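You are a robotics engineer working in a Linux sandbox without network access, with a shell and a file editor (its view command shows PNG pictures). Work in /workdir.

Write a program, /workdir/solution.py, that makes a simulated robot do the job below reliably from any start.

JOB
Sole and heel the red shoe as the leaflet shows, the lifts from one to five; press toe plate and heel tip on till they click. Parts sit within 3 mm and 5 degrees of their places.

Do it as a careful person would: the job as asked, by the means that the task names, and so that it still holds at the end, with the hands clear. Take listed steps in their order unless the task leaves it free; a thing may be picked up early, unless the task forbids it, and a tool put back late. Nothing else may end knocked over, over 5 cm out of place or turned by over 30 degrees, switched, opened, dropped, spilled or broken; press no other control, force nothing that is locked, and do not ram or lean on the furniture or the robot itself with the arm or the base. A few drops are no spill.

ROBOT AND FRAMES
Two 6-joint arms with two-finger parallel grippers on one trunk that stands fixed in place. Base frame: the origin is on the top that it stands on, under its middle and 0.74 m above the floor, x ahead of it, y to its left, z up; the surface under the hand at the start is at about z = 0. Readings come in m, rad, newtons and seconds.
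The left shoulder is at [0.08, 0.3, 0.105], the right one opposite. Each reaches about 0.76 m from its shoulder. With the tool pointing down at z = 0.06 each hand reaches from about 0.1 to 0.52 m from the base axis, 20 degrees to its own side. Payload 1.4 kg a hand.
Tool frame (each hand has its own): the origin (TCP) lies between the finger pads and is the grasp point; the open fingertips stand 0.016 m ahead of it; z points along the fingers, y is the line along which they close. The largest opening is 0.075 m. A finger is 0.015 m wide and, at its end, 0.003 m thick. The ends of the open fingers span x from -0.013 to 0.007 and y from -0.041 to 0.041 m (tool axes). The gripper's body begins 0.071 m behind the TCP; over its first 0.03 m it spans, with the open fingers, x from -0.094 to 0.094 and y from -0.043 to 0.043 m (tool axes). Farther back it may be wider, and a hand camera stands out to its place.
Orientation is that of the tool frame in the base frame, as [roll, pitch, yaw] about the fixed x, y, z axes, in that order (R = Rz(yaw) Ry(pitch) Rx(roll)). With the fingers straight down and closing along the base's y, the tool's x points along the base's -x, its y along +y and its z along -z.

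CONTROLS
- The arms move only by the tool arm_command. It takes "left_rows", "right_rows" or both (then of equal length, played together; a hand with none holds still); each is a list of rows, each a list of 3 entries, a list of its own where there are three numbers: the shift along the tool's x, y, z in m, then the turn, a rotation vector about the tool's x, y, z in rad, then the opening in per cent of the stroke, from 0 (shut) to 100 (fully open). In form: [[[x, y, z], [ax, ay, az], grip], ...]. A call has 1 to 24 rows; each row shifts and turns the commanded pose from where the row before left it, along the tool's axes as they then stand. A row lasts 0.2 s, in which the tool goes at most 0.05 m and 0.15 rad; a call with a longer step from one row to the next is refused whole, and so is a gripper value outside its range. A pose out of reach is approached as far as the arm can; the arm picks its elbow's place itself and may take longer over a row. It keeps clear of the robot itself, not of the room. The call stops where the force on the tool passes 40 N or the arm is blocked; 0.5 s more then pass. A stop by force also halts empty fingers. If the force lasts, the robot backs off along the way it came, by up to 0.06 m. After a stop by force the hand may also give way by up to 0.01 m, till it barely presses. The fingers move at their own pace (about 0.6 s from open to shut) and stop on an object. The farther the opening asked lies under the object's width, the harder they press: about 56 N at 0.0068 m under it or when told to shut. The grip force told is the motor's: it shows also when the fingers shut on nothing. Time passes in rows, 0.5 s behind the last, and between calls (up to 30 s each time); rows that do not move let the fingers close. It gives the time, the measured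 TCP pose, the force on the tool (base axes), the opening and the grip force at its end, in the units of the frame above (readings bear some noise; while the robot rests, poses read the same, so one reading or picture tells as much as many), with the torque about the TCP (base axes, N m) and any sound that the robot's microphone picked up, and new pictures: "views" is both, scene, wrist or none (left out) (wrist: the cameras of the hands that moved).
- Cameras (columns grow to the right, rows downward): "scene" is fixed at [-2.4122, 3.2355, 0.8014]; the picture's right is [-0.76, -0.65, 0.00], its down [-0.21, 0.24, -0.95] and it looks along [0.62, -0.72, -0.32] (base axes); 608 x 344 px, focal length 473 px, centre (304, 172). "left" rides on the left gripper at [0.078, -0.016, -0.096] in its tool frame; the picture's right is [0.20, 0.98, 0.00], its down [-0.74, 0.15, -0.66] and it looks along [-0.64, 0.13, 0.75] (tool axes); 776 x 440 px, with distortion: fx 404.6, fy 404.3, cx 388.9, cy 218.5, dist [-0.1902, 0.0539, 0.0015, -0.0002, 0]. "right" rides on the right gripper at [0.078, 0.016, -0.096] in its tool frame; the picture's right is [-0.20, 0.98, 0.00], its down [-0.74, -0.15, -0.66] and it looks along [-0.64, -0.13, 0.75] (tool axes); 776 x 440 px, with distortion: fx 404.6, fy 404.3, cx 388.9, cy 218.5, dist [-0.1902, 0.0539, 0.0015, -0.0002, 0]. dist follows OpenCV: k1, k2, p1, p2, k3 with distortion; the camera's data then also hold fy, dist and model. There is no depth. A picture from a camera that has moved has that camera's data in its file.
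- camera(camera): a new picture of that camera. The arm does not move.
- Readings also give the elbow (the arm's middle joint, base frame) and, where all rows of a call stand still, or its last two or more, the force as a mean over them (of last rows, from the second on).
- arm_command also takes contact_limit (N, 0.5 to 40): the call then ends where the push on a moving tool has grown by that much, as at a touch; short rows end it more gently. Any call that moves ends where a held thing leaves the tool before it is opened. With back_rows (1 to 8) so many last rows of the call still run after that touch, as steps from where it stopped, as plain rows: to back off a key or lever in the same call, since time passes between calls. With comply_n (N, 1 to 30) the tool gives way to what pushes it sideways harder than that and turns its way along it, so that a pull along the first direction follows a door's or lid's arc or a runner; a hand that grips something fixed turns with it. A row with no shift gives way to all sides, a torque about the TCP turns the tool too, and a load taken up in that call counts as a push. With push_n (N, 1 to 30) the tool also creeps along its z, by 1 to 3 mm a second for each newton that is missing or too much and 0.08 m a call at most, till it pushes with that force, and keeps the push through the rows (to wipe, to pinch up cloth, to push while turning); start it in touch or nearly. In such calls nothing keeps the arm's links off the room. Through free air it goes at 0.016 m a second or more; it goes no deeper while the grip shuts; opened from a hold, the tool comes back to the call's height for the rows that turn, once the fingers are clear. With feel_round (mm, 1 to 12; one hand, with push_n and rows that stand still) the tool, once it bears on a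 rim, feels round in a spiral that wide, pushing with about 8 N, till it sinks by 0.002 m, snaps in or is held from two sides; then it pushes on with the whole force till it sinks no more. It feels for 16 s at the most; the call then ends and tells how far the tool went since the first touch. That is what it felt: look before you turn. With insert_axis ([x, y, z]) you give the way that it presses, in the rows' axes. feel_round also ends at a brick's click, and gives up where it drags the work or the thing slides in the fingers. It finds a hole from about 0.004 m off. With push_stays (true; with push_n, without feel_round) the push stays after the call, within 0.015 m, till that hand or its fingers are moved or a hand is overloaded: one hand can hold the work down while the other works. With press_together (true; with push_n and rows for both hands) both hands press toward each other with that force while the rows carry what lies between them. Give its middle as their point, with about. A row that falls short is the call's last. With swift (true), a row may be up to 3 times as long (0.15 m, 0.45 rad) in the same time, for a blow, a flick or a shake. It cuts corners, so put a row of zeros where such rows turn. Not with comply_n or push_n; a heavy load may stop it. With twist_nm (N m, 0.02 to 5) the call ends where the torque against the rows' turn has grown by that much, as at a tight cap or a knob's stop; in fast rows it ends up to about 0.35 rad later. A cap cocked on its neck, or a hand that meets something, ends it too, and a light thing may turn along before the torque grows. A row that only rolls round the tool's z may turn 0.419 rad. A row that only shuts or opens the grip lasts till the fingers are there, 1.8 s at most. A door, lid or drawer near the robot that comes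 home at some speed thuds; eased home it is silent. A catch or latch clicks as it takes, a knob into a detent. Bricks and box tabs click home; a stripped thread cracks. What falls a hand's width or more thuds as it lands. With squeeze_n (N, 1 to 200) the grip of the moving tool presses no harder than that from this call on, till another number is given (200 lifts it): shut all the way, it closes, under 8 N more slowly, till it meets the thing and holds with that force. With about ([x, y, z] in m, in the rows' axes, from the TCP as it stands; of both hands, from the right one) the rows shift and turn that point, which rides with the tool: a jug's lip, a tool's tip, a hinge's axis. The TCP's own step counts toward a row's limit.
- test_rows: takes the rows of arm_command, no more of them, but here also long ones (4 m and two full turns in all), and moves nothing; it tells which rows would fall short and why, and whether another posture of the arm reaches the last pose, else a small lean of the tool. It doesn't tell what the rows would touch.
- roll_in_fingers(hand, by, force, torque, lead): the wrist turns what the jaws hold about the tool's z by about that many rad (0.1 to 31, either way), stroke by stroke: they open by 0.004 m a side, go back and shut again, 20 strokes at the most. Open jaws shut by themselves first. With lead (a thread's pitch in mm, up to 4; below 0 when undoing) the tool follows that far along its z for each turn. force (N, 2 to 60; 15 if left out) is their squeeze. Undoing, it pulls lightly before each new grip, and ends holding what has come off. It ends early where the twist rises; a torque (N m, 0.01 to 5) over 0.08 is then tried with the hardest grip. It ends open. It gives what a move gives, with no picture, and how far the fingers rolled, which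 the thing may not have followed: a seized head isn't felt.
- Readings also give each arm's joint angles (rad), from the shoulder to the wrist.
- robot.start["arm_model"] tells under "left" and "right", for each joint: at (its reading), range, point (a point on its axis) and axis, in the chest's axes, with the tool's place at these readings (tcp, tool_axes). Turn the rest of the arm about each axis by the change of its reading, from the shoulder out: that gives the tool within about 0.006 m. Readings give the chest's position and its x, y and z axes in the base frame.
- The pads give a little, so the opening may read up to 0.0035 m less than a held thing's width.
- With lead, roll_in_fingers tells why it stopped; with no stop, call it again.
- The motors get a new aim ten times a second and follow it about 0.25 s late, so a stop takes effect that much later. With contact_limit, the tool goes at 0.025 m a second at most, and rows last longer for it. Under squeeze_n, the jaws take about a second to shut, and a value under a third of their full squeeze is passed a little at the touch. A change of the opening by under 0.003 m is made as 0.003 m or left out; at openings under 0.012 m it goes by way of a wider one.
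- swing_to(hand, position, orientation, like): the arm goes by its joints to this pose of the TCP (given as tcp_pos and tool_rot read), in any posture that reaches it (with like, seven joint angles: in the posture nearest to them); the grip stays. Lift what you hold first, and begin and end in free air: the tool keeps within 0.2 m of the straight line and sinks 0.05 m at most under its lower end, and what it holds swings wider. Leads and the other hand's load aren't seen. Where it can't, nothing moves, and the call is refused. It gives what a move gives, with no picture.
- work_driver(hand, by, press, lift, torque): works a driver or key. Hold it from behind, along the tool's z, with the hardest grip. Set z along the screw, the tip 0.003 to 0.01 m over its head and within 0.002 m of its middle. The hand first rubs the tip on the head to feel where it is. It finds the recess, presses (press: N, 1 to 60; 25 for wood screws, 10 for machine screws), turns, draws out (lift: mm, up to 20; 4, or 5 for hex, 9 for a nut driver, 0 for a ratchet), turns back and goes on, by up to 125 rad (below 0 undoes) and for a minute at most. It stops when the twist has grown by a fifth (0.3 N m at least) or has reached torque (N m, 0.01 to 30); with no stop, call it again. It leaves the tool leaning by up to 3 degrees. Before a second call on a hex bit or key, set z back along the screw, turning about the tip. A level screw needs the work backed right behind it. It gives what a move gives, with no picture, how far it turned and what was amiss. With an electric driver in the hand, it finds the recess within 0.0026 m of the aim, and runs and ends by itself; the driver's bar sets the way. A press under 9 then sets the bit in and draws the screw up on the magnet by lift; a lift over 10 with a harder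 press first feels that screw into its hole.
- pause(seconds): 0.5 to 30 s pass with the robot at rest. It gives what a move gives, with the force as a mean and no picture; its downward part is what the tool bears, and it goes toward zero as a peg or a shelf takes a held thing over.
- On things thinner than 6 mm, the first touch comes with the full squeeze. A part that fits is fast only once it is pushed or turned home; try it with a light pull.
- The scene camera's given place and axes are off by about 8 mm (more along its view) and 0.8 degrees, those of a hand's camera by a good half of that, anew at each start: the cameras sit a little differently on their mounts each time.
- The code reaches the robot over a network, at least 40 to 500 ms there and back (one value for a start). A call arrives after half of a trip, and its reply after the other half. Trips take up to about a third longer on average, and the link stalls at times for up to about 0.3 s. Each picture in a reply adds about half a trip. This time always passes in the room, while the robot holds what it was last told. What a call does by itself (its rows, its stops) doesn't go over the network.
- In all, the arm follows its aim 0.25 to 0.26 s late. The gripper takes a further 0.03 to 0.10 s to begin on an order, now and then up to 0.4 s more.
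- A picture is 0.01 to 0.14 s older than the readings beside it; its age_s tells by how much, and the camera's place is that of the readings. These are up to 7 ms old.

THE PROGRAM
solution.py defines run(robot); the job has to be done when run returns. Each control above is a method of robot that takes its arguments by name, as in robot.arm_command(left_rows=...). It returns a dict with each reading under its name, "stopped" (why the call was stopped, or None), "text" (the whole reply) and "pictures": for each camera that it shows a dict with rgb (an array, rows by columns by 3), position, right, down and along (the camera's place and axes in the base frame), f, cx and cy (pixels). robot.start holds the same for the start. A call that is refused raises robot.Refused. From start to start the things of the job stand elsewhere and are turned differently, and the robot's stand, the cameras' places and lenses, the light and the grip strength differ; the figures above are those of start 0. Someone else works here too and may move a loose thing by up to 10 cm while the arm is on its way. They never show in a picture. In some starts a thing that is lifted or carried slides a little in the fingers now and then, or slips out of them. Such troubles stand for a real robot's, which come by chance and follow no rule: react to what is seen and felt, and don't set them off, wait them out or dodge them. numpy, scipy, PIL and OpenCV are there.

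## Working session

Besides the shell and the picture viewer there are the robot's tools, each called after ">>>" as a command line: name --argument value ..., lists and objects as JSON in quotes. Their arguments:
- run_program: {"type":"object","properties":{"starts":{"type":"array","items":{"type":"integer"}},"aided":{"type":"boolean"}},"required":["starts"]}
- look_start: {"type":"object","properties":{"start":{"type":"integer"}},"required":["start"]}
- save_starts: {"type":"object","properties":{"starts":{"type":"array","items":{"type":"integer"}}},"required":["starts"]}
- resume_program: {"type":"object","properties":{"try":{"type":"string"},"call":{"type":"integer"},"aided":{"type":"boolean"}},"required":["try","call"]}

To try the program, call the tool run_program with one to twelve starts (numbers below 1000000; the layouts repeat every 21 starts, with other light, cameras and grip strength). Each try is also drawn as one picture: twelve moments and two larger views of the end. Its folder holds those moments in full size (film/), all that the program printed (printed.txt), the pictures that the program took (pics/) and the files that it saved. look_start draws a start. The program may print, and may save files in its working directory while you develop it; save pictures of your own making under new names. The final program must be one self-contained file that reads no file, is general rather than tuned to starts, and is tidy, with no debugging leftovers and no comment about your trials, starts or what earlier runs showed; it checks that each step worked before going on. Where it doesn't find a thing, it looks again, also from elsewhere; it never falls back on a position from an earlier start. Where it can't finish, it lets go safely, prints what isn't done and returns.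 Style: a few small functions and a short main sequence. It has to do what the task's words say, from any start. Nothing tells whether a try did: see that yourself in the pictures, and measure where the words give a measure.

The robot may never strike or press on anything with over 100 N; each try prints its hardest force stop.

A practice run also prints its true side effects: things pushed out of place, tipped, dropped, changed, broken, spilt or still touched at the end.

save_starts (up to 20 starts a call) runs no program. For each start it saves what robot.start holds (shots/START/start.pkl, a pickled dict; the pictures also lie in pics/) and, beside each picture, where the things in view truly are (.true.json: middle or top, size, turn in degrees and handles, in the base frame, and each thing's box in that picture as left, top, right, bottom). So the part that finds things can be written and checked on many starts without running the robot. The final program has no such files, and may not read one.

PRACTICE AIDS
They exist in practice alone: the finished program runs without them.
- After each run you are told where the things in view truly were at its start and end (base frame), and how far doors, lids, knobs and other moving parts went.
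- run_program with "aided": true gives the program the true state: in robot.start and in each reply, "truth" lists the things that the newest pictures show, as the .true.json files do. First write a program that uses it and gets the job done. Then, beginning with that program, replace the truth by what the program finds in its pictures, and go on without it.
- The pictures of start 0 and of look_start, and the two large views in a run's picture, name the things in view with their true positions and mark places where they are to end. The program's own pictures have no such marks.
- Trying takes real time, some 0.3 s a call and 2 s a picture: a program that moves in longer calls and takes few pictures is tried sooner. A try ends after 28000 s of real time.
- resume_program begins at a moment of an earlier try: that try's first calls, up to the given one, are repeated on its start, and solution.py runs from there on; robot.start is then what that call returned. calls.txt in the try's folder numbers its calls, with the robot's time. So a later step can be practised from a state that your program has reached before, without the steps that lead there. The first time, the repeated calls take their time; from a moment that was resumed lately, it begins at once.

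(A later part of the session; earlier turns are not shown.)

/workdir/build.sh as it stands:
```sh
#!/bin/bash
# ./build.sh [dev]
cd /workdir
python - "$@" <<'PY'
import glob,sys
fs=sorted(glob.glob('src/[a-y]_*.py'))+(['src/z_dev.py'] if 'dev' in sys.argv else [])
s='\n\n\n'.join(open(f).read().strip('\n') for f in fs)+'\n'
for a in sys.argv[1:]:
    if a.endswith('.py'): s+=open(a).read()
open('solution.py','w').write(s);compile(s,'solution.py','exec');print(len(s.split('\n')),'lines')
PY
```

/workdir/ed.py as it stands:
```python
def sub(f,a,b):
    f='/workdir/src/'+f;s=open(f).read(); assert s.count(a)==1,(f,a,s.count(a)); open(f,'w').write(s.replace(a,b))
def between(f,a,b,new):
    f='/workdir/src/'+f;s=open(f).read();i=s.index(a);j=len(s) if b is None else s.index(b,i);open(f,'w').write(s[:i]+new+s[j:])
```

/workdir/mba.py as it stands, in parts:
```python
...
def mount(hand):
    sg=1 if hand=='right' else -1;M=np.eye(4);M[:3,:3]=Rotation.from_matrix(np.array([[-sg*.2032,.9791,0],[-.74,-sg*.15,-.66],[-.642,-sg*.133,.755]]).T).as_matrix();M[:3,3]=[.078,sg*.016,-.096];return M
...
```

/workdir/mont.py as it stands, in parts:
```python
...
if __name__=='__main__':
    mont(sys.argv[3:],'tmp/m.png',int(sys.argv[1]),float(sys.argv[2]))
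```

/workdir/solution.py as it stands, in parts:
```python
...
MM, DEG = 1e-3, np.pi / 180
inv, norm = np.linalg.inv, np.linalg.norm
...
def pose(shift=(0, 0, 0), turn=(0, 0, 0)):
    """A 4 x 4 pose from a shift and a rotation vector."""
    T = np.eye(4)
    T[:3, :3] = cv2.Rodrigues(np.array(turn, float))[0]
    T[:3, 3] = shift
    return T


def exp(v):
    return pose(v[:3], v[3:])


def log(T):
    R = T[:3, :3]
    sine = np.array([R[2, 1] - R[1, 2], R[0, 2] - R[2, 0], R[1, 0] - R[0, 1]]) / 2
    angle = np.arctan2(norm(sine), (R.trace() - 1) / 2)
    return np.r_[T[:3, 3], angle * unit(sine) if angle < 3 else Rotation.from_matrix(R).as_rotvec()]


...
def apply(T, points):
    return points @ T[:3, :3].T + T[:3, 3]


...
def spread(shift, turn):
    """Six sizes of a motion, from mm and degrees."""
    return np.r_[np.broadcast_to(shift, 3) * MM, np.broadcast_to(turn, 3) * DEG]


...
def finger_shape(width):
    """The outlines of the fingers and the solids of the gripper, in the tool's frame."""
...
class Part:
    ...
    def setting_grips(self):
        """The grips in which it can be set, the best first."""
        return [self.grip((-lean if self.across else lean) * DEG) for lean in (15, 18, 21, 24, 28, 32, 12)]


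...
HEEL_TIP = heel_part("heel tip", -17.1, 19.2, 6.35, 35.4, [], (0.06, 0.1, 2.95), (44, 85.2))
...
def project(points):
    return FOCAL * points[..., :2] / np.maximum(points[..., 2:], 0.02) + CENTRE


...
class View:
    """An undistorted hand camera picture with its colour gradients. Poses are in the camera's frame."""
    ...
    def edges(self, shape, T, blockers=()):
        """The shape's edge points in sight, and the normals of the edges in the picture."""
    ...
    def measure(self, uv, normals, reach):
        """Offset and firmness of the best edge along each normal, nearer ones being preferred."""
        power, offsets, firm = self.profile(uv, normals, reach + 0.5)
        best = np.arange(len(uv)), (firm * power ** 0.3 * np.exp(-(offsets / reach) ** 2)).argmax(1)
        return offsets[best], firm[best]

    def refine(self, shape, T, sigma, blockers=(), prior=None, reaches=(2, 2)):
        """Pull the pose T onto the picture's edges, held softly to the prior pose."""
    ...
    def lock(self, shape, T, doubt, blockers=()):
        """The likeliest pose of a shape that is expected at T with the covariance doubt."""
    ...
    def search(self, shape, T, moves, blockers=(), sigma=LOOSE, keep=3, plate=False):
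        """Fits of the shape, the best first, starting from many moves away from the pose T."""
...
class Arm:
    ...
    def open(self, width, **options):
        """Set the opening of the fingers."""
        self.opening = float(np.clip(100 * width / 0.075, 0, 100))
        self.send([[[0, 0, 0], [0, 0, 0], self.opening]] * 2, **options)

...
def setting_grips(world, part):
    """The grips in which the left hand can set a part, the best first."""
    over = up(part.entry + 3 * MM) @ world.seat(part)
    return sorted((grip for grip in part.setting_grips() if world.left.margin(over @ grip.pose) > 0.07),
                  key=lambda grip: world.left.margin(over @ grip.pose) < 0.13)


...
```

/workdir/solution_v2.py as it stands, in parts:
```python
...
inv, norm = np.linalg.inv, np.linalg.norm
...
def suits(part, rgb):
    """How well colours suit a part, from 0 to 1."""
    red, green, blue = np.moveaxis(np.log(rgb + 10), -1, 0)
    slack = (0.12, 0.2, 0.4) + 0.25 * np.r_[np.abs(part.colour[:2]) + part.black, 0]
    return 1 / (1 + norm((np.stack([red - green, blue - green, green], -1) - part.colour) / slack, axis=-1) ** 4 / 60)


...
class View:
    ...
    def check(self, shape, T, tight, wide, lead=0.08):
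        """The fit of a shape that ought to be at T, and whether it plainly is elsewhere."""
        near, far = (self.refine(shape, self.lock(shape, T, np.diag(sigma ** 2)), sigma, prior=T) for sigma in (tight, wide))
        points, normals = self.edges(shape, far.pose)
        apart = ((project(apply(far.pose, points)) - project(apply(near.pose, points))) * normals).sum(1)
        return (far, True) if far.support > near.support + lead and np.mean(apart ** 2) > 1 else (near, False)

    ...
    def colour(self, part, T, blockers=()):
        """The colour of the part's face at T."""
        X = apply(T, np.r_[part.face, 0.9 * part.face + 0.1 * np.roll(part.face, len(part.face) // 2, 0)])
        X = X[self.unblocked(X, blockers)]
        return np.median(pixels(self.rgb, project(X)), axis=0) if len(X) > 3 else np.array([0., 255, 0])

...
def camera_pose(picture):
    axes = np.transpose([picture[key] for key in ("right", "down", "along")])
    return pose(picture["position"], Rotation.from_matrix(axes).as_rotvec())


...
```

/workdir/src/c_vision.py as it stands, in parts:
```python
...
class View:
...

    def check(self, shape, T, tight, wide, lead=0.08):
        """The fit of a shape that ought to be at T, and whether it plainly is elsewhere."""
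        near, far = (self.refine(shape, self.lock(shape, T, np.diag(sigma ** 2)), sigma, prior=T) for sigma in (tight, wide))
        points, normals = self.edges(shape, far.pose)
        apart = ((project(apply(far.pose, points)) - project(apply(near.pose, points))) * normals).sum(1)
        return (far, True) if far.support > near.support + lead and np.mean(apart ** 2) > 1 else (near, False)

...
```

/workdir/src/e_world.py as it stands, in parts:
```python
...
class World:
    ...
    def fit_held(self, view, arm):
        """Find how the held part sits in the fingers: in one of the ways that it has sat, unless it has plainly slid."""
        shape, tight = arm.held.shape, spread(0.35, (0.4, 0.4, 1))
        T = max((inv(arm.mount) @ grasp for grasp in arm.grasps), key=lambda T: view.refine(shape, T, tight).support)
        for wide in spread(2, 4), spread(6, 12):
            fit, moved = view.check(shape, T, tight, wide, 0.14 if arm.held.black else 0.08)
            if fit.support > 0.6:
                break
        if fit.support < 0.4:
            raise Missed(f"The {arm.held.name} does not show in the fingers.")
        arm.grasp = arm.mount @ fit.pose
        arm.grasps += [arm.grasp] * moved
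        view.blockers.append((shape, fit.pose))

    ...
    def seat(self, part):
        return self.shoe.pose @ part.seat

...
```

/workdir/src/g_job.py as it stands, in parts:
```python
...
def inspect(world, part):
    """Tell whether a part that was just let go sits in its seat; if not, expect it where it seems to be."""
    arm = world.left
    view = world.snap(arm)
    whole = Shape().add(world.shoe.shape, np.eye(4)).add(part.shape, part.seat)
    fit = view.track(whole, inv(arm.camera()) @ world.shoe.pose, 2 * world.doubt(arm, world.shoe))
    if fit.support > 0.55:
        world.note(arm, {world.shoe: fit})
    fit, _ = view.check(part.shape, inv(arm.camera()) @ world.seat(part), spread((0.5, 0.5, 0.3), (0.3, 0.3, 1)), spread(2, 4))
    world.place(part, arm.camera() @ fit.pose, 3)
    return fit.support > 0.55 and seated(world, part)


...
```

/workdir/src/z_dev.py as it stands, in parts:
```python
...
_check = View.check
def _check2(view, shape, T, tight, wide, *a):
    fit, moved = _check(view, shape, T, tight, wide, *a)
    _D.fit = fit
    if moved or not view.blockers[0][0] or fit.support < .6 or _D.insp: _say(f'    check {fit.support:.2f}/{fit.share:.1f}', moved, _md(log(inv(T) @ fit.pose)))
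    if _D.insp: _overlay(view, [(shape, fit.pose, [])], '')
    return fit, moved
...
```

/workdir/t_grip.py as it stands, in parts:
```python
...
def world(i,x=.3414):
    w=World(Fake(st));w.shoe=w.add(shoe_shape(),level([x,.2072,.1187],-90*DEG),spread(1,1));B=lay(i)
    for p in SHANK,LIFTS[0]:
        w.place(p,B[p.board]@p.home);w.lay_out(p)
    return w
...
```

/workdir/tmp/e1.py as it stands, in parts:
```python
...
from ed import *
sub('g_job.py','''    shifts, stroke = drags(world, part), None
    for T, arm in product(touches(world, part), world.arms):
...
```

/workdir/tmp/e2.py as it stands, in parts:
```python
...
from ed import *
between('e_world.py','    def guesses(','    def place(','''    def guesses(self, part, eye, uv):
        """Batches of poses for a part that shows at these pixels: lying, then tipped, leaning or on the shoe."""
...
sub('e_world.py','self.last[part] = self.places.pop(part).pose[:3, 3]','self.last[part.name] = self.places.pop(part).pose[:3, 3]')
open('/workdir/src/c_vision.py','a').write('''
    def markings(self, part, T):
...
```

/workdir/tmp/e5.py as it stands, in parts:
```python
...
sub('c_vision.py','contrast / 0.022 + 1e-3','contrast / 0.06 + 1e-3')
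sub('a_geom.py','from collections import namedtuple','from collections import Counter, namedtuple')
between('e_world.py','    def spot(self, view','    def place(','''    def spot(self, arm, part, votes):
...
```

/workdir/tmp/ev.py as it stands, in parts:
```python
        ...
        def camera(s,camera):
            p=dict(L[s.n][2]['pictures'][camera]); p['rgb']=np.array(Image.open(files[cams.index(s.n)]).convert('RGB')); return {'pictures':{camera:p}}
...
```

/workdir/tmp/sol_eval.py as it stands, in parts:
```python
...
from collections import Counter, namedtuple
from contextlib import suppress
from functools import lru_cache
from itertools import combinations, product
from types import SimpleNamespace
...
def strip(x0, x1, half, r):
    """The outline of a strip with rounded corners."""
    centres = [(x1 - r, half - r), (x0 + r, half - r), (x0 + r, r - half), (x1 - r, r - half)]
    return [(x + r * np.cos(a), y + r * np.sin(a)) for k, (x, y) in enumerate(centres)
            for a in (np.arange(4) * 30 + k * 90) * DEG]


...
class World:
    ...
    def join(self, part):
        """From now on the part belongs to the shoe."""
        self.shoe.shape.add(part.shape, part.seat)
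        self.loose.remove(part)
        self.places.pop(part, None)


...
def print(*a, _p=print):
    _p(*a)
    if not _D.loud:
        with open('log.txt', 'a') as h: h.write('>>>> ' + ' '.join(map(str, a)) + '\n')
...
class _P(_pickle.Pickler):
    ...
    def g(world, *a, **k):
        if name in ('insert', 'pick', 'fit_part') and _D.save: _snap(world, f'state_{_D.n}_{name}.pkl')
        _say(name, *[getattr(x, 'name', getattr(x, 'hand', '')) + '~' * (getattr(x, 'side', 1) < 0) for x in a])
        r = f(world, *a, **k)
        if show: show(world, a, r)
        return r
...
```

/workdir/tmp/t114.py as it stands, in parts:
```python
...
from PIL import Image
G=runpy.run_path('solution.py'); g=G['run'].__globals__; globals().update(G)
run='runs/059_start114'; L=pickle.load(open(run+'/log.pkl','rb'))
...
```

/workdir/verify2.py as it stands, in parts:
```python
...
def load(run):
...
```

```bash
cd /workdir; cat > tmp/h117.py <<'E'
import runpy,json,sys,glob,numpy as np,cv2
from PIL import Image
G=runpy.run_path('solution.py'); globals().update(G)
np.set_printoptions(precision=1,suppress=True,linewidth=200)
md=lambda v:np.r_[v[:3]/MM,v[3:]/DEG]
def pic(run,n):
    j=json.load(open(f'runs/{run}/pics/{n}_left.json')); j['rgb']=np.array(Image.open(f'runs/{run}/pics/{n}_left.png').convert('RGB')); return j
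run='060_start117'
fs=sorted(glob.glob(f'runs/{run}/pics/*_left.png'),key=lambda f:int(f.split('/')[-1].split('_')[0]))
n0=fs[1].split('/')[-1].split('_')[0]
told=pose((.078,-.016,-.096),Rotation.from_matrix(np.array([[.2,.98,0],[-.74,.15,-.66],[-.64,.13,.75]]).T).as_rotvec())
moves=np.random.default_rng(0).normal(size=(6000,6))*spread((6,4,6),0)
f=View(pic(run,n0)).search(finger_shape(.075),inv(told),moves,sigma=spread(6,.3))[0]; mount=inv(f.pose); print('fingers',f.support,md(log(inv(told)@mount)))
P=HEEL_TIP; shape=P.shape
def view(n):
    v=View(pic(run,n)); v.blockers=[(finger_shape(.0545),inv(mount))]; return v
v=view(693)
best=max((v.search(shape,inv(mount)@inv(g.pose),np.random.default_rng(0).normal(size=(4000,6))*spread(1.5,2))[0] for g in P.setting_grips()[:3]),key=lambda f:f.support)
print(best.support,md(log(mount@best.pose@P.setting_grips()[0].pose)))
T0=best.pose; tight=spread(.35,(.4,.4,1)); ims=[]
for n in 693,695,698,700,702,704:
    v=view(n); row=[]
    for s in tight,spread(2,4),spread(6,12):
        f=v.refine(shape,v.lock(shape,T0,np.diag(s**2)),s,prior=T0)
        print(n,f'{f.support:.2f} {f.share:.2f} {f.weakest:.2f}',md(log(inv(T0)@f.pose)))
        im=np.clip(255*(v.rgb/255.)**.6,0,255).astype(np.uint8)[:,:,::-1]; im=cv2.resize(im,None,fx=2.5,fy=2.5,interpolation=cv2.INTER_CUBIC)
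        p,nn=v.edges(shape,f.pose); uv=project(apply(f.pose,p)); d,ff=v.measure(uv,nn,2)
        for u,dd,k in zip(uv,d,ff): cv2.circle(im,tuple(np.rint((u+.3)*2.5).astype(int)),2,(0,255,0) if k*np.exp(-(dd/1.2)**2)>.3 else (255,0,255),-1)
        row.append(im[370:700,950:1480])
    ims.append(np.hstack(row))
cv2.imwrite('tmp/m.png',np.vstack(ims[2:]))
E
python tmp/h117.py
```

```text
fingers 0.8727000782013753 [ 0.2 -5.8 -0.1 -0.   0.3  0.4]
0.7716053305190449 [-0.6  0.6  1.5  1.3 -1.3  1. ]
693 0.77 0.79 0.65 [ 0.   0.  -0.   0.  -0.  -0.1]
693 0.66 0.88 0.45 [-0.5 -3.1  0.3  8.9  2.4  1.9]
693 0.64 0.85 0.38 [-0.2  1.1 -3.6 15.5  4.7  3.7]
695 0.66 0.80 0.66 [ 0.  -0.9 -1.2 -0.1  0.  -0.4]
695 0.59 0.85 0.25 [-0.2 -2.2 -1.9  5.   0.9  0.9]
695 0.66 0.87 0.56 [-0.4  0.1 -3.9  8.   3.   2.7]
698 0.61 0.82 0.54 [ 0.3 -1.1 -1.2 -0.1  0.   0.4]
698 0.47 0.85 0.28 [ 0.5 -3.3 -1.1  6.   1.   0.3]
698 0.48 0.85 0.29 [ 0.7 -3.4 -1.5  9.6  1.6 -0.1]
700 0.55 0.82 0.46 [ 0.4 -1.1 -1.2 -0.1  0.   0.5]
700 0.49 0.85 0.29 [ 0.7 -3.8 -0.8  7.1  1.  -0.2]
700 0.48 0.87 0.32 [ 0.8 -3.6 -1.4 10.6  1.8 -0.2]
702 0.30 0.79 0.08 [ 0.3  0.1  0.1 -0.1  0.   0.4]
702 0.57 0.87 0.26 [ 1.  -4.6 -2.3  0.8  2.  -0.3]
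702 0.57 0.89 0.26 [ 1.2 -5.3 -1.6 -0.   1.4 -1. ]
704 0.50 0.80 0.50 [ 0.5 -0.7 -0.9 -0.2  0.1  0.2]
704 0.56 0.93 0.22 [-5.  -3.9 -1.8  8.2 -2.4 -1.3]
704 0.61 0.99 0.32 [ -0.1 -10.3   3.9   4.8   1.7   3.5]
```

View /workdir/tmp/m.png

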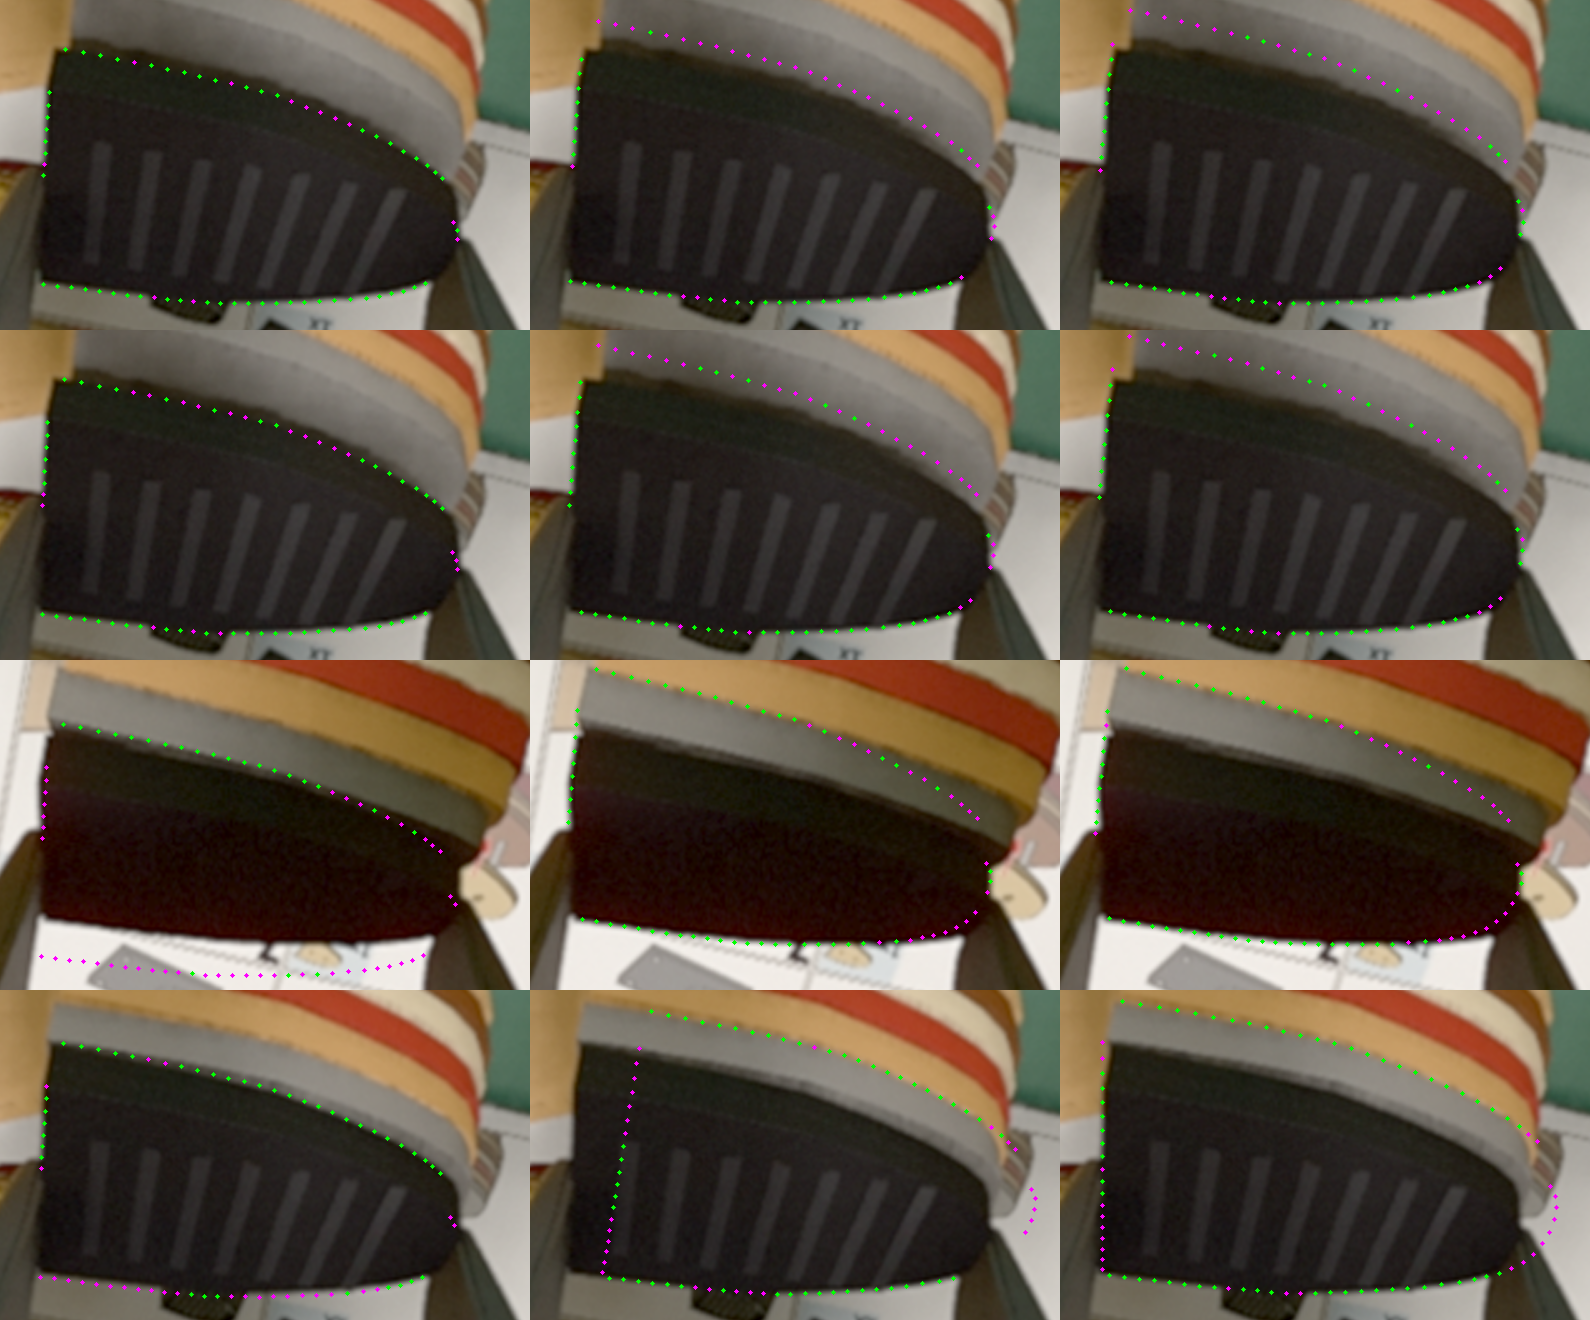

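```bash
cd /workdir; python - <<'E'
import glob,re,collections,numpy as np
tot=collections.Counter(); big=collections.defaultdict(list)
for f in sorted(glob.glob('runs/0[3-5]*/log.txt')):
    part=None; ins=False; inj=False
    for l in open(f,errors='ignore'):
        m=re.match(r'\[(\d+) \d+s\] (\w+) ?(.*)',l)
        if m and m[2]=='insert': part=m[3].strip(); ins=True; tot[part]+=1; inj=False
        elif m and m[2]=='INJECT': ins=False
        elif m and m[2] in('let_go','recover','set_down'): ins=False
        m=re.match(r'\[(\d+) \d+s\]\s+check ([\d.]+)/[\d.]+ True \[(.*)\]',l)
        if m and ins:
            v=np.array(m[3].split(),float)
            if np.abs(v[3:]).max()>4 or np.abs(v[:3]).max()>4: big[part].append((f.split('/')[1],m[1],m[2],v.tolist()))
print(tot)
for p,L in big.items():
    print(p,len(L))
    for x in L[-14:]: print('   ',*x)
E
```

```text
Counter({'toe plate': 59, 'shank': 53, 'heel tip': 50, 'sole': 49, 'cork filler': 48, 'lift 4': 48, 'lift 1': 47, 'lift 2': 47, 'lift 3': 47, 'lift 5': 45})
sole 4
    040_start72 195 0.90 [2.8, -0.0, -0.7, 0.3, 6.4, -0.7]
    040_start73 163 0.82 [1.0, 0.1, -1.0, 0.2, -5.4, -0.2]
    047_start94 168 0.81 [1.0, 0.2, -0.4, 0.3, -4.6, -0.1]
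    059_start115 155 0.64 [3.4, 0.9, -3.5, 0.2, -14.8, -0.7]
heel tip 4
    053_start98 702 0.86 [-0.4, -1.7, 0.7, 4.1, 0.9, 1.2]
    056_start105 885 0.68 [-0.7, -3.9, -3.1, 5.6, 0.2, 3.6]
    059_start111 1129 0.58 [0.2, -2.1, -2.3, 4.2, -2.5, -3.4]
    059_start111 1129 0.63 [0.1, -0.6, -3.8, 6.5, -1.6, -2.7]
```

```bash
cd /workdir; cat > tmp/hall.py <<'E'
import runpy,json,sys,glob,numpy as np,cv2,copy
from PIL import Image
G=runpy.run_path('solution_v2.py'); globals().update(G)
np.set_printoptions(precision=1,suppress=True,linewidth=200)
md=lambda v:np.r_[v[:3]/MM,v[3:]/DEG]
def pic(f):
    j=json.load(open(f[:-4]+'.json')); j['rgb']=np.array(Image.open(f).convert('RGB')); return j
told=pose((.078,-.016,-.096),Rotation.from_matrix(np.array([[.2,.98,0],[-.74,.15,-.66],[-.64,.13,.75]]).T).as_rotvec())
P=HEEL_TIP; shape=P.shape; tight=spread(.35,(.4,.4,1))
def masked(v,thr=.7,k=7):
    w=copy.copy(v); m=cv2.dilate((suits(P,cv2.blur(v.rgb,(3,3)))>thr).astype(np.float32),np.ones((k,k)))[...,None]
    w.gx,w.gy,w.maps=v.gx*m,v.gy*m,{}; return w
def chain(views,T0,lead,prep):
    grasps=[T0]; out=[]
    for v in views:
        v=prep(v); T=max(grasps,key=lambda T:v.refine(shape,T,tight).support)
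        for wide in spread(2,4),spread(6,12):
            fit,moved=v.check(shape,T,tight,wide,lead)
            if fit.support>.6: break
        grasps+=[fit.pose]*moved; out.append((fit,moved))
    return out
for run in sys.argv[1:]:
    fs=sorted(glob.glob(f'runs/{run}/pics/*_left.png'),key=lambda f:int(f.split('/')[-1].split('_')[0]))
    if len(fs)<20: continue
    moves=np.random.default_rng(0).normal(size=(6000,6))*spread((6,4,6),0)
    mount=inv(View(pic(fs[1])).search(finger_shape(.075),inv(told),moves,sigma=spread(6,.3))[0].pose)
    tcp=[(camera_pose(json.load(open(f[:-4]+'.json')))@inv(told))[:3,3] for f in fs]
    at=[np.linalg.norm(p[:2]-(.315,.19))<.04 and .15<p[2]<.22 for p in tcp]
    e=max(i for i,a in enumerate(at) if a)
    if run=='060_start117': e=[f.split('/')[-1] for f in fs].index('720_left.png')
    s=e
    while at[s-1]: s-=1
    views=[]
    for f in fs[s-1:e]:
        v=View(pic(f)); v.blockers=[(finger_shape(.0545),inv(mount))]; views.append(v)
    if not views: continue
    T0=max((views[0].search(shape,inv(mount)@inv(g.pose),np.random.default_rng(0).normal(size=(4000,6))*spread(1.5,2))[0] for g in P.setting_grips()[:3]),key=lambda f:f.support).pose
    A,B,C=chain(views,T0,.14,lambda v:v),chain(views,T0,.14,masked),chain(views,T0,.08,masked)
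    print(run)
    for f,v,*R in zip(fs[s-1:],views,A,B,C):
        print('  ',f.split('/')[-1][:-9],v.colour(P,R[1][0].pose).round(),*[f"{x.support:.2f}{'*' if m else ' '}{md(log(inv(T0)@x.pose)) if np.abs(md(log(inv(T0)@x.pose))).max()>1.2 else ''} |" for x,m in R])
E
(python tmp/hall.py 060_start117 060_start104 060_start118 060_start119 060_start120 060_start121 060_start122 > tmp/h0.txt 2>&1 &  python tmp/hall.py 060_start123 060_start124 060_start126 056_start105 059_start111 056_start102 056_start103 > tmp/h1.txt 2>&1; wait); cat tmp/h0.txt tmp/h1.txt
```

```text
060_start117
   693 [9. 7. 7.] 0.77  | 0.77  | 0.77  |
   695 [8. 6. 5.] 0.66  | 0.67  | 0.67  |
   698 [9. 6. 6.] 0.61 [ 0.3 -1.1 -1.2 -0.1  0.   0.4] | 0.61 [ 0.3 -1.1 -1.2 -0.1  0.   0.4] | 0.74*[ 0.3 -2.2 -1.3  2.8  1.1  1.2] |
   700 [9. 7. 6.] 0.55 [ 0.4 -1.1 -1.2 -0.1  0.   0.5] | 0.55 [ 0.4 -1.1 -1.2 -0.1  0.   0.5] | 0.74 [ 0.4 -2.3 -1.3  2.9  1.1  1.3] |
   702 [10.  1.  0.] 0.57*[ 1.2 -5.3 -1.6 -0.   1.4 -1. ] | 0.75*[  0.6  -1.3  -2.2 -10.5   1.3   1.8] | 0.75*[  0.6  -1.3  -2.2 -10.5   1.3   1.8] |
   704 [7. 6. 5.] 0.63*[  0.1 -11.7   5.3   3.   -0.4   0.9] | 0.73*[ 0.  -2.7 -0.1 -1.1  1.2  2.9] | 0.71*[ 0.1 -2.  -0.7 -0.3  1.5  3. ] |
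   706 [87. 81. 77.] 0.61*[  5.1 -10.4   6.9 -36.4   1.1  -6.3] | 0.51*[ -1.    0.8  -1.2 -37.9   4.4   4.4] | 0.51*[ -1.    0.8  -1.2 -37.9   4.4   4.4] |
   708 [15.  4.  1.] 0.80*[  1.4 -10.5   8.  -37.1  -1.3  -3.5] | 0.73*[ -0.8  -0.5  -0.8 -35.4   2.5   6.3] | 0.73*[ -0.8  -0.5  -0.8 -35.4   2.5   6.3] |
   710 [72. 54. 51.] 0.79*[ -2.1  -9.8   7.7 -39.2  -1.5  -3.9] | 0.87*[ -1.1  -0.5  -0.2 -37.8   2.5   7.7] | 0.87*[ -1.1  -0.5  -0.2 -37.8   2.5   7.7] |
   712 [73. 67. 63.] 0.66 [ -2.1  -9.8   7.7 -39.1  -1.4  -4.1] | 0.72 [ -1.1  -0.5  -0.3 -37.8   2.6   7.7] | 0.72 [ -1.1  -0.5  -0.3 -37.8   2.6   7.7] |
   714 [37. 24. 19.] 0.77 [ -2.3  -9.7   7.8 -39.3  -1.6  -4. ] | 0.89 [ -1.   -0.4  -0.1 -37.9   2.4   7.8] | 0.89 [ -1.   -0.4  -0.1 -37.9   2.4   7.8] |
060_start104
   593 [4. 4. 6.] 0.92  | 0.92  | 0.92  |
   596 [4. 4. 6.] 0.73  | 0.73  | 0.73  |
   598 [6. 5. 8.] 0.79  | 0.79  | 0.79  |
   600 [6. 5. 8.] 0.73  | 0.73  | 0.73  |
   602 [4. 4. 5.] 0.68  | 0.68  | 0.68  |
   604 [4. 4. 6.] 0.72  | 0.73  | 0.73  |
060_start118
   681 [10.  9. 10.] 0.92  | 0.92  | 0.92  |
   683 [7. 6. 7.] 0.78  | 0.78  | 0.78  |
   685 [11.  8.  9.] 0.68  | 0.69  | 0.69  |
   687 [8. 6. 6.] 0.65  | 0.65  | 0.65  |
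   689 [9. 7. 8.] 0.60  | 0.60  | 0.60  |
   691 [8. 6. 6.] 0.58  | 0.58  | 0.58  |
   693 [8. 6. 7.] 0.68  | 0.68  | 0.68  |
060_start119
   640 [10. 10. 15.] 0.93  | 0.93  | 0.93  |
   642 [10.  5. 10.] 0.86  | 0.86  | 0.86  |
   644 [10.  5.  9.] 0.73  | 0.73  | 0.73  |
   646 [12.  7. 12.] 0.71  | 0.71  | 0.71  |
   648 [10.  6.  9.] 0.63  | 0.63  | 0.75*[ 0.8 -1.1  0.1  4.   1.1 -0.3] |
   650 [13.  7. 11.] 0.68  | 0.68  | 0.77 [ 0.8 -1.1  0.1  3.9  1.1 -0.3] |
   652 [10.  7. 11.] 0.66  | 0.66  | 0.74 [ 0.8 -1.1  0.1  4.   1.1 -0.4] |
   654 [11.  6.  9.] 0.66  | 0.66  | 0.74 [ 0.8 -1.1  0.1  4.   1.1 -0.3] |
   656 [10.  7. 11.] 0.69  | 0.71  | 0.85* |
060_start120
   676 [11.  9. 10.] 0.93  | 0.93  | 0.93  |
   678 [10.  4.  6.] 0.90  | 0.90  | 0.90  |
   680 [12.  6.  6.] 0.66  | 0.66  | 0.66  |
   682 [12.  5.  6.] 0.68  | 0.68  | 0.68  |
   684 [13.  7.  7.] 0.66  | 0.66  | 0.66  |
   686 [13.  6.  6.] 0.64  | 0.64  | 0.64  |
   688 [13.  7.  7.] 0.63  | 0.64  | 0.64  |
   690 [12.  5.  6.] 0.66  | 0.66  | 0.66  |
   692 [12.  6.  6.] 0.65  | 0.65  | 0.65  |
   694 [12.  5.  6.] 0.87*[ 0.6 -3.3  1.9  2.7  1.2  1.1] | 0.69  | 0.69  |
060_start121
   634 [11. 10. 15.] 0.93  | 0.93  | 0.93  |
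   636 [ 9.  8. 13.] 0.84  | 0.84  | 0.84  |
   638 [ 9.  9. 12.] 0.76  | 0.76  | 0.76  |
   640 [ 8.  7. 12.] 0.75  | 0.74  | 0.74  |
   643 [ 9.  8. 13.] 0.71  | 0.71  | 0.71  |
   645 [ 8.  6. 11.] 0.73  | 0.73  | 0.73  |
   647 [ 7.  7. 11.] 0.74  | 0.74  | 0.74  |
060_start122
   648 [10. 10. 10.] 0.89  | 0.89  | 0.89  |
   650 [8. 6. 6.] 0.78  | 0.78  | 0.78  |
   652 [8. 7. 7.] 0.70  | 0.70  | 0.70  |
   654 [9. 7. 7.] 0.70  | 0.70  | 0.70  |
   656 [9. 7. 8.] 0.83*[ 1.  -1.1  0.4  3.1  1.1 -0.3] | 0.83*[ 1.  -1.1  0.4  3.1  1.1 -0.3] | 0.83*[ 1.  -1.1  0.4  3.1  1.1 -0.3] |
   658 [7. 6. 6.] 0.72  | 0.73  | 0.85*[ 0.7 -1.3  1.1 -0.2  0.6  0.7] |
060_start123
   727 [12.  7. 10.] 0.93  | 0.93  | 0.93  |
   729 [11.  5.  8.] 0.73  | 0.73  | 0.73  |
   731 [10.  5.  7.] 0.63  | 0.63  | 0.63  |
   733 [9. 5. 6.] 0.73*[ 0.5 -2.8  0.8  4.7  1.8  1.7] | 0.59  | 0.70*[ 0.4 -1.4  1.  -0.7  0.9  1.5] |
   735 [9. 5. 7.] 0.75*[ 0.3 -8.   3.8  6.5  1.4  1.4] | 0.76*[ 0.5 -1.8  0.6  2.9  1.2  1.5] | 0.79*[ 0.6 -2.6  1.3  2.2  1.1  1.2] |
   737 [8. 4. 5.] 0.48 [ 0.4 -8.1  3.8  6.6  1.4  1.3] | 0.74 [ 0.6 -1.8  0.6  2.8  1.3  1.4] | 0.77 [ 0.6 -2.5  1.2  2.2  1.1  1. ] |
   739 [9. 5. 7.] 0.52 [ 0.4 -8.   3.8  6.5  1.4  1.3] | 0.74 [ 0.6 -1.8  0.6  2.9  1.3  1.3] | 0.75 [ 0.6 -2.6  1.2  2.2  1.1  1. ] |
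   741 [9. 4. 6.] 0.75*[ 0.7 -1.5  0.4  2.8  1.1  1.1] | 0.73 [ 0.6 -1.7  0.6  2.8  1.3  1.3] | 0.74 [ 0.6 -2.5  1.3  2.1  1.1  0.9] |
   743 [9. 5. 6.] 0.72 [ 0.7 -1.6  0.4  2.9  1.1  1. ] | 0.75 [ 0.6 -1.8  0.6  2.9  1.3  1.3] | 0.78 [ 0.6 -2.6  1.2  2.2  1.1  1. ] |
   745 [8. 4. 6.] 0.76 [ 0.5 -3.   0.8  5.   1.9  1.6] | 0.67 [ 0.7 -1.6  0.6  2.6  1.3  1. ] | 0.74 [ 0.4 -1.5  1.1 -0.6  0.9  1.6] |
060_start124
   665 [ 9.  8. 10.] 0.89  | 0.89  | 0.89  |
   667 [8. 6. 7.] 0.82  | 0.82  | 0.82  |
   669 [8. 6. 6.] 0.77* | 0.76*[ 0.8 -2.6  1.2  3.7  1.1  0.7] | 0.76*[ 0.8 -2.6  1.2  3.7  1.1  0.7] |
   671 [9. 7. 7.] 0.80 [ 0.9 -1.2  1.  -0.2  0.5  0.5] | 0.73 [ 0.8 -2.7  1.2  3.8  1.1  0.5] | 0.73 [ 0.8 -2.7  1.2  3.8  1.1  0.5] |
   673 [7. 5. 6.] 0.63 [ 0.8 -1.3  1.  -0.   0.4  0.6] | 0.67 [ 0.9 -2.2  1.3  3.4  1.1  0.5] | 0.67 [ 0.9 -2.2  1.3  3.4  1.1  0.5] |
   675 [9. 6. 8.] 0.62 [ 0.8 -1.2  1.  -0.1  0.5  0.6] | 0.70 [ 0.9 -2.2  1.3  3.4  1.1  0.4] | 0.70 [ 0.9 -2.2  1.3  3.4  1.1  0.4] |
   677 [8. 7. 7.] 0.67 [ 0.8 -1.3  1.  -0.1  0.5  0.6] | 0.73 [ 0.9 -2.3  1.3  3.4  1.1  0.4] | 0.73 [ 0.9 -2.3  1.3  3.4  1.1  0.4] |
   679 [8. 6. 6.] 0.64 [ 0.8 -1.2  1.  -0.1  0.5  0.6] | 0.70 [ 0.9 -2.2  1.3  3.4  1.2  0.4] | 0.70 [ 0.9 -2.2  1.3  3.4  1.2  0.4] |
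   681 [11.  8.  9.] 0.66 [ 0.8 -1.3  1.  -0.1  0.5  0.6] | 0.73 [ 0.9 -2.3  1.2  3.4  1.1  0.5] | 0.73 [ 0.9 -2.3  1.2  3.4  1.1  0.5] |
   683 [9. 6. 7.] 0.64 [ 0.8 -1.3  1.  -0.1  0.5  0.6] | 0.69 [ 0.9 -2.2  1.2  3.3  1.1  0.4] | 0.69 [ 0.9 -2.2  1.2  3.3  1.1  0.4] |
   685 [8. 6. 7.] 0.70 [ 0.8 -1.3  1.  -0.1  0.5  0.6] | 0.71 [ 0.9 -2.2  1.2  3.4  1.1  0.5] | 0.71 [ 0.9 -2.2  1.2  3.4  1.1  0.5] |
   687 [9. 6. 7.] 0.79*[ 0.8 -3.6  2.1  3.6  0.2  0.4] | 0.72 [ 0.8 -2.7  1.2  3.9  1.   0.9] | 0.72 [ 0.8 -2.7  1.2  3.9  1.   0.9] |
060_start126
   637 [13. 15. 15.] 0.91  | 0.91  | 0.91  |
   639 [9. 8. 8.] 0.60*[ 0.2 -4.2 -3.6  9.2  0.9  2.8] | 0.61*[ 0.  -2.9 -4.7 10.2  3.7  6.3] | 0.61*[ 0.  -2.9 -4.7 10.2  3.7  6.3] |
   641 [3. 3. 3.] 0.57*[ 0.6 -6.7 -1.4  5.6  2.1  5.5] | 0.79*[ 0.6 -2.7 -2.9  0.1  0.2  4.6] | 0.79*[ 0.6 -2.7 -2.9  0.1  0.2  4.6] |
   643 [4. 4. 4.] 0.57 [ 0.6 -6.7 -1.4  5.6  2.1  5.6] | 0.79 [ 0.6 -2.8 -2.8  0.1  0.2  4.5] | 0.79 [ 0.6 -2.8 -2.8  0.1  0.2  4.5] |
   645 [5. 6. 6.] 0.51 [ 0.6 -6.8 -1.4  5.7  2.1  5.5] | 0.76 [ 0.6 -2.8 -2.8  0.2  0.2  4.5] | 0.76 [ 0.6 -2.8 -2.8  0.2  0.2  4.5] |
   647 [6. 6. 7.] 0.63 [ 0.6 -6.6 -1.3  5.6  2.1  5.5] | 0.74 [ 0.6 -2.9 -2.8  0.4  0.1  4.5] | 0.74 [ 0.6 -2.9 -2.8  0.4  0.1  4.5] |
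056_start105
   938 [10. 17. 24.] 0.96  | 0.96  | 0.96  |
   940 [11. 17. 22.] 0.62*[ 0.1 -4.4 -2.8  6.2  1.4  4.1] | 0.90*[ 0.  -2.5 -2.8 -0.6 -0.5  2.9] | 0.90*[ 0.  -2.5 -2.8 -0.6 -0.5  2.9] |
   942 [ 7. 11. 16.] 0.45 [ 0.5 -4.3 -2.7  6.1  1.5  4. ] | 0.76 [ 0.5 -2.7 -2.6 -0.5 -0.4  3.2] | 0.76 [ 0.5 -2.7 -2.6 -0.5 -0.4  3.2] |
   944 [ 6. 11. 15.] 0.45 [ 0.5 -4.5 -2.7  6.3  1.4  4. ] | 0.73 [ 0.5 -2.7 -2.6 -0.4 -0.4  3.3] | 0.73 [ 0.5 -2.7 -2.6 -0.4 -0.4  3.3] |
   946 [ 8. 14. 18.] 0.44 [ 0.5 -4.4 -2.7  6.2  1.5  3.9] | 0.74 [ 0.5 -2.7 -2.6 -0.5 -0.4  3.2] | 0.74 [ 0.5 -2.7 -2.6 -0.5 -0.4  3.2] |
   948 [ 7. 12. 18.] 0.44 [ 0.5 -4.4 -2.7  6.2  1.5  3.9] | 0.76 [ 0.5 -2.7 -2.6 -0.5 -0.4  3.2] | 0.76 [ 0.5 -2.7 -2.6 -0.5 -0.4  3.2] |
   950 [ 7. 11. 16.] 0.45 [ 0.5 -4.4 -2.7  6.2  1.5  4. ] | 0.76 [ 0.5 -2.7 -2.7 -0.5 -0.4  3.2] | 0.76 [ 0.5 -2.7 -2.7 -0.5 -0.4  3.2] |
   952 [ 8. 14. 19.] 0.77*[ 0.6 -6.9 -1.2  7.2  2.   4.9] | 0.74 [ 0.5 -2.7 -2.6 -0.4 -0.4  3.2] | 0.74 [ 0.5 -2.7 -2.6 -0.4 -0.4  3.2] |
059_start111
   1186 [5. 5. 8.] 0.93  | 0.93  | 0.93  |
   1188 [4. 3. 6.] 0.67*[-0.2 -2.2 -2.1  4.   1.   1.3] | 0.61*[-0.2 -1.7 -2.3  2.9  0.7  1.2] | 0.61*[-0.2 -1.7 -2.3  2.9  0.7  1.2] |
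   1190 [3. 2. 4.] 0.49 [ 0.2 -2.2 -2.   4.   1.1  1.4] | 0.92*[ 0.5 -2.6 -0.5 -1.5 -0.2  0.1] | 0.92*[ 0.5 -2.6 -0.5 -1.5 -0.2  0.1] |
   1193 [2. 2. 3.] 0.44 [ 0.1 -2.2 -2.   4.   1.1  1.4] | 0.91 [ 0.5 -2.6 -0.5 -1.5 -0.2  0.2] | 0.91 [ 0.5 -2.6 -0.5 -1.5 -0.2  0.2] |
   1195 [3. 3. 4.] 0.70*[ 1.  -6.8  1.  12.   0.6 -1.6] | 0.91 [ 0.5 -2.6 -0.5 -1.5 -0.2  0.2] | 0.91 [ 0.5 -2.6 -0.5 -1.5 -0.2  0.2] |
   1197 [3. 2. 4.] 0.79*[ 0.7 -4.5 -0.7  9.1  2.3  0.2] | 0.91 [ 0.6 -2.6 -0.5 -1.5 -0.1  0.2] | 0.91 [ 0.6 -2.6 -0.5 -1.5 -0.1  0.2] |
   1199 [2. 2. 4.] 0.50 [ 0.7 -4.5 -0.7  9.1  2.2  0.7] | 0.89 [ 0.5 -2.6 -0.4 -1.5 -0.2  0.2] | 0.89 [ 0.5 -2.6 -0.4 -1.5 -0.2  0.2] |
   1201 [3. 2. 3.] 0.54 [ 0.7 -4.5 -0.6  9.1  2.2  0.7] | 0.91 [ 0.5 -2.6 -0.4 -1.5 -0.1  0.2] | 0.91 [ 0.5 -2.6 -0.4 -1.5 -0.1  0.2] |
   1203 [3. 2. 3.] 0.56 [ 0.7 -4.5 -0.6  9.1  2.2  0.5] | 0.89 [ 0.5 -2.6 -0.4 -1.5 -0.1  0.2] | 0.89 [ 0.5 -2.6 -0.4 -1.5 -0.1  0.2] |
   1205 [2. 2. 3.] 0.77 [ 0.7 -4.5 -0.6  9.2  2.2  0.4] | 0.88 [ 0.5 -2.7 -0.4 -1.3 -0.2  0.2] | 0.88 [ 0.5 -2.7 -0.4 -1.3 -0.2  0.2] |
056_start102
   952 [5. 7. 6.] 0.72  | 0.71  | 0.71  |
   954 [5. 4. 5.] 0.66  | 0.66  | 0.66  |
   956 [5. 5. 5.] 0.62  | 0.63  | 0.73*[ 1.2 -0.5 -0.8  2.8 -1.5 -0.5] |
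   958 [6. 5. 5.] 0.62  | 0.62  | 0.67 [ 1.2 -0.6 -0.8  2.9 -1.5 -0.4] |
   960 [6. 5. 5.] 0.62  | 0.62  | 0.63 [ 1.3 -0.4 -0.8  2.7 -1.5 -0.2] |
   962 [5. 5. 5.] 0.77*[ 0.8 -5.2  1.   9.9 -0.3  0.9] | 0.60  | 0.65 [ 1.2 -0.6 -0.8  2.9 -1.5 -0.2] |
   964 [5. 4. 4.] 0.87*[ 0.9 -1.9 -0.1  3.3 -0.9  0.7] | 0.70  | 0.71 [ 1.2 -0.6 -0.8  2.9 -1.4 -0.3] |
056_start103
   714 [6. 5. 6.] 0.91  | 0.91  | 0.91  |
   716 [5. 4. 4.] 0.81  | 0.81  | 0.81  |
   718 [7. 5. 6.] 0.62  | 0.62  | 0.62  |
   720 [8. 5. 5.] 0.61  | 0.63  | 0.63  |
   722 [6. 4. 5.] 0.64  | 0.64  | 0.64  |
   724 [6. 5. 5.] 0.65  | 0.65  | 0.65  |
   726 [7. 6. 6.] 0.67  | 0.67  | 0.67  |
   728 [7. 6. 6.] 0.65  | 0.65  | 0.76*[ 0.8 -1.4  1.2 -0.4  1.   0.6] |
```

```bash
cd /workdir; rm -rf old_src11; cp -r src old_src11; cat ed.py; python - <<'E'
from ed import *
sub('a_geom','from contextlib import suppress\n','from contextlib import suppress\nfrom copy import copy\n') if False else None
E
```

```text
def sub(f,a,b):
    f='/workdir/src/'+f;s=open(f).read(); assert s.count(a)==1,(f,a,s.count(a)); open(f,'w').write(s.replace(a,b))
def between(f,a,b,new):
    f='/workdir/src/'+f;s=open(f).read();i=s.index(a);j=len(s) if b is None else s.index(b,i);open(f,'w').write(s[:i]+new+s[j:])
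```

```bash
cd /workdir; cat > trail.py <<'E'
import glob,json,sys,numpy as np
run=sys.argv[1]; lo,hi=int(sys.argv[2]),int(sys.argv[3]); out=[]
for f in sorted(glob.glob(f'runs/{run}/pics/*_*.json'),key=lambda f:int(f.split('/')[-1].split('_')[0])):
    n=int(f.split('/')[-1].split('_')[0])
    if not lo<=n<=hi or 'scene' in f: continue
    j=json.load(open(f)); s=1 if 'left' in f else -1
    R=np.array([j['right'],j['down'],j['along']]).T;c=np.array(j['position'])
    Rt=np.array([[.2*s,.98,0],[-.74,.15*s,-.66],[-.64,.13*s,.75]]).T
    out.append(f"{n}{'L' if s>0 else 'R'}"+str((1e3*(c-R@Rt.T@np.array([.078,-.016*s,-.096]))).round().astype(int).tolist()).replace(' ',''))
print(' '.join(out))
E
python trail.py 060_start123 195 350; echo; python trail.py 060_start126 490 610
```

```text
196L[343,149,182] 198L[343,147,157] 200L[343,148,157] 202L[343,149,150] 206L[345,148,171] 209L[239,240,122] 213L[285,259,83] 216L[282,260,55] 219L[282,260,46] 221L[281,259,40] 223L[281,259,39] 225L[282,259,39] 228L[283,259,57] 235L[174,123,127] 238L[199,152,106] 239L[199,152,106] 241L[224,198,99] 246L[235,146,64] 248L[238,147,35] 251L[236,147,26] 253L[237,147,19] 255L[236,146,19] 258L[236,144,68] 263R[230,-69,297] 265R[246,-33,295] 267R[252,-17,299] 269R[254,-8,297] 280R[207,118,66] 287R[209,121,46] 290L[168,111,107] 295L[201,91,62] 297L[201,92,36] 300L[199,91,27] 302L[199,92,20] 304L[200,92,20] 307L[201,93,39] 309L[333,12,201] 311L[331,14,187] 314L[332,12,183] 316L[332,12,179] 323L[333,12,195] 327R[414,-185,105] 331R[447,-166,84] 333R[450,-168,54] 336R[448,-167,41] 338R[448,-165,40] 340R[448,-166,38] 343R[450,-166,57] 349R[205,103,61]

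491L[342,198,178] 494L[342,198,178] 496L[342,198,178] 498L[342,195,178] 500L[342,196,178] 502L[341,197,172] 504L[341,196,165] 506L[341,197,162] 510L[342,197,182] 513R[415,-116,110] 517R[432,-102,84] 519R[437,-100,55] 523R[436,-100,48] 525R[436,-99,41] 528R[437,-99,58] 533R[202,113,70] 541L[157,110,134] 544L[175,109,85] 545L[175,109,85] 547L[202,124,88] 551L[207,91,66] 553L[207,93,35] 556L[208,94,26] 558L[207,93,21] 560L[207,93,21] 563L[208,93,40] 566L[339,197,196] 568L[343,196,183] 570L[342,196,178] 572L[342,196,178] 574L[342,195,179] 576L[342,195,179] 578L[341,196,180] 580L[341,196,174] 582L[341,196,171] 584L[341,196,167] 588L[342,197,186] 591R[480,-222,105] 595R[505,-206,85] 597R[508,-211,57] 600R[507,-209,47] 603R[508,-207,43] 605R[507,-207,40] 608R[510,-208,59]
```

```bash
cd /workdir; cat > mont.py <<'E'
import sys,glob,cv2,numpy as np
ims=[]
for a in sys.argv[1:]:
    run,ns=a.split(':')
    for n in ns.split(','):
        f=glob.glob(f'runs/{run}/pics/{int(n):03d}_*.png')[0]
        im=cv2.resize(cv2.imread(f),(388,220),interpolation=cv2.INTER_AREA); im=np.clip(255*(im/255.)**.8,0,255).astype(np.uint8)
        cv2.putText(im,run[-3:]+' '+f.split('/')[-1][:-4],(4,14),0,.5,(0,255,255),1,cv2.LINE_AA);ims.append(im)
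ims+=[0*ims[0]]*(-len(ims)%4)
cv2.imwrite('tmp/m.png',np.vstack([np.hstack(ims[i:i+4]) for i in range(0,len(ims),4)]))
E
python mont.py 060_start123:225,228,235,238,258,269,287,323 060_start126:525,528,533,541,544,560,563,588
python - <<'E'
from ed import *
sub('a_geom.py','from contextlib import suppress\n','from contextlib import suppress\nfrom copy import copy\n')
between('c_vision.py','    def check(self','        near, far =','''    def beside(self, part):
        """A black part shows only its outline: for that, the view with just the edges that border on black."""
        view = copy(self)
        if part.black:
            near = cv2.dilate(suits(part, cv2.blur(self.rgb, (3, 3))), np.ones((7, 7)))[..., None] > 0.7
            view.gx, view.gy, view.maps = self.gx * near, self.gy * near, {}
        return view

    def check(self, part, T, tight, wide):
        """The fit of a part that ought to be at T, and whether it plainly is elsewhere."""
        shape, lead = part.shape, 0.14 if part.black else 0.08
''')
between('e_world.py','        shape, tight = arm.held.shape','            if fit.support > 0.6:','''        part, shape, seen, tight = arm.held, arm.held.shape, view.beside(arm.held), spread(0.35, (0.4, 0.4, 1))
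        T = max((inv(arm.mount) @ grasp for grasp in arm.grasps), key=lambda T: seen.refine(shape, T, tight).support)
        for wide in spread(2, 4), spread(6, 12):
            fit, moved = seen.check(part, T, tight, wide)
''')
sub('e_world.py','The {arm.held.name} does not show','The {part.name} does not show')
sub('g_job.py','''    fit, _ = view.check(part.shape, inv(arm.camera()) @ world.seat(part), spread((0.5, 0.5, 0.3), (0.3, 0.3, 1)), spread(2, 4))
''','''    tight = spread((0.5, 0.5, 0.3), (0.3, 0.3, 1))
    fit, _ = view.beside(part).check(part, inv(arm.camera()) @ world.seat(part), tight, spread(2, 4))
''')
sub('z_dev.py','''def _check2(view, shape, T, tight, wide, *a):
    fit, moved = _check(view, shape, T, tight, wide, *a)''','''def _check2(view, part, T, tight, wide, *a):
    fit, moved = _check(view, part, T, tight, wide, *a); shape = part.shape''')
E
grep -n "\.check(" src/*.py; ./build.sh dev
```

```text
src/e_world.py:116:            fit, moved = seen.check(part, T, tight, wide)
src/g_job.py:487:    fit, _ = view.beside(part).check(part, inv(arm.camera()) @ world.seat(part), tight, spread(2, 4))
1901 lines
```

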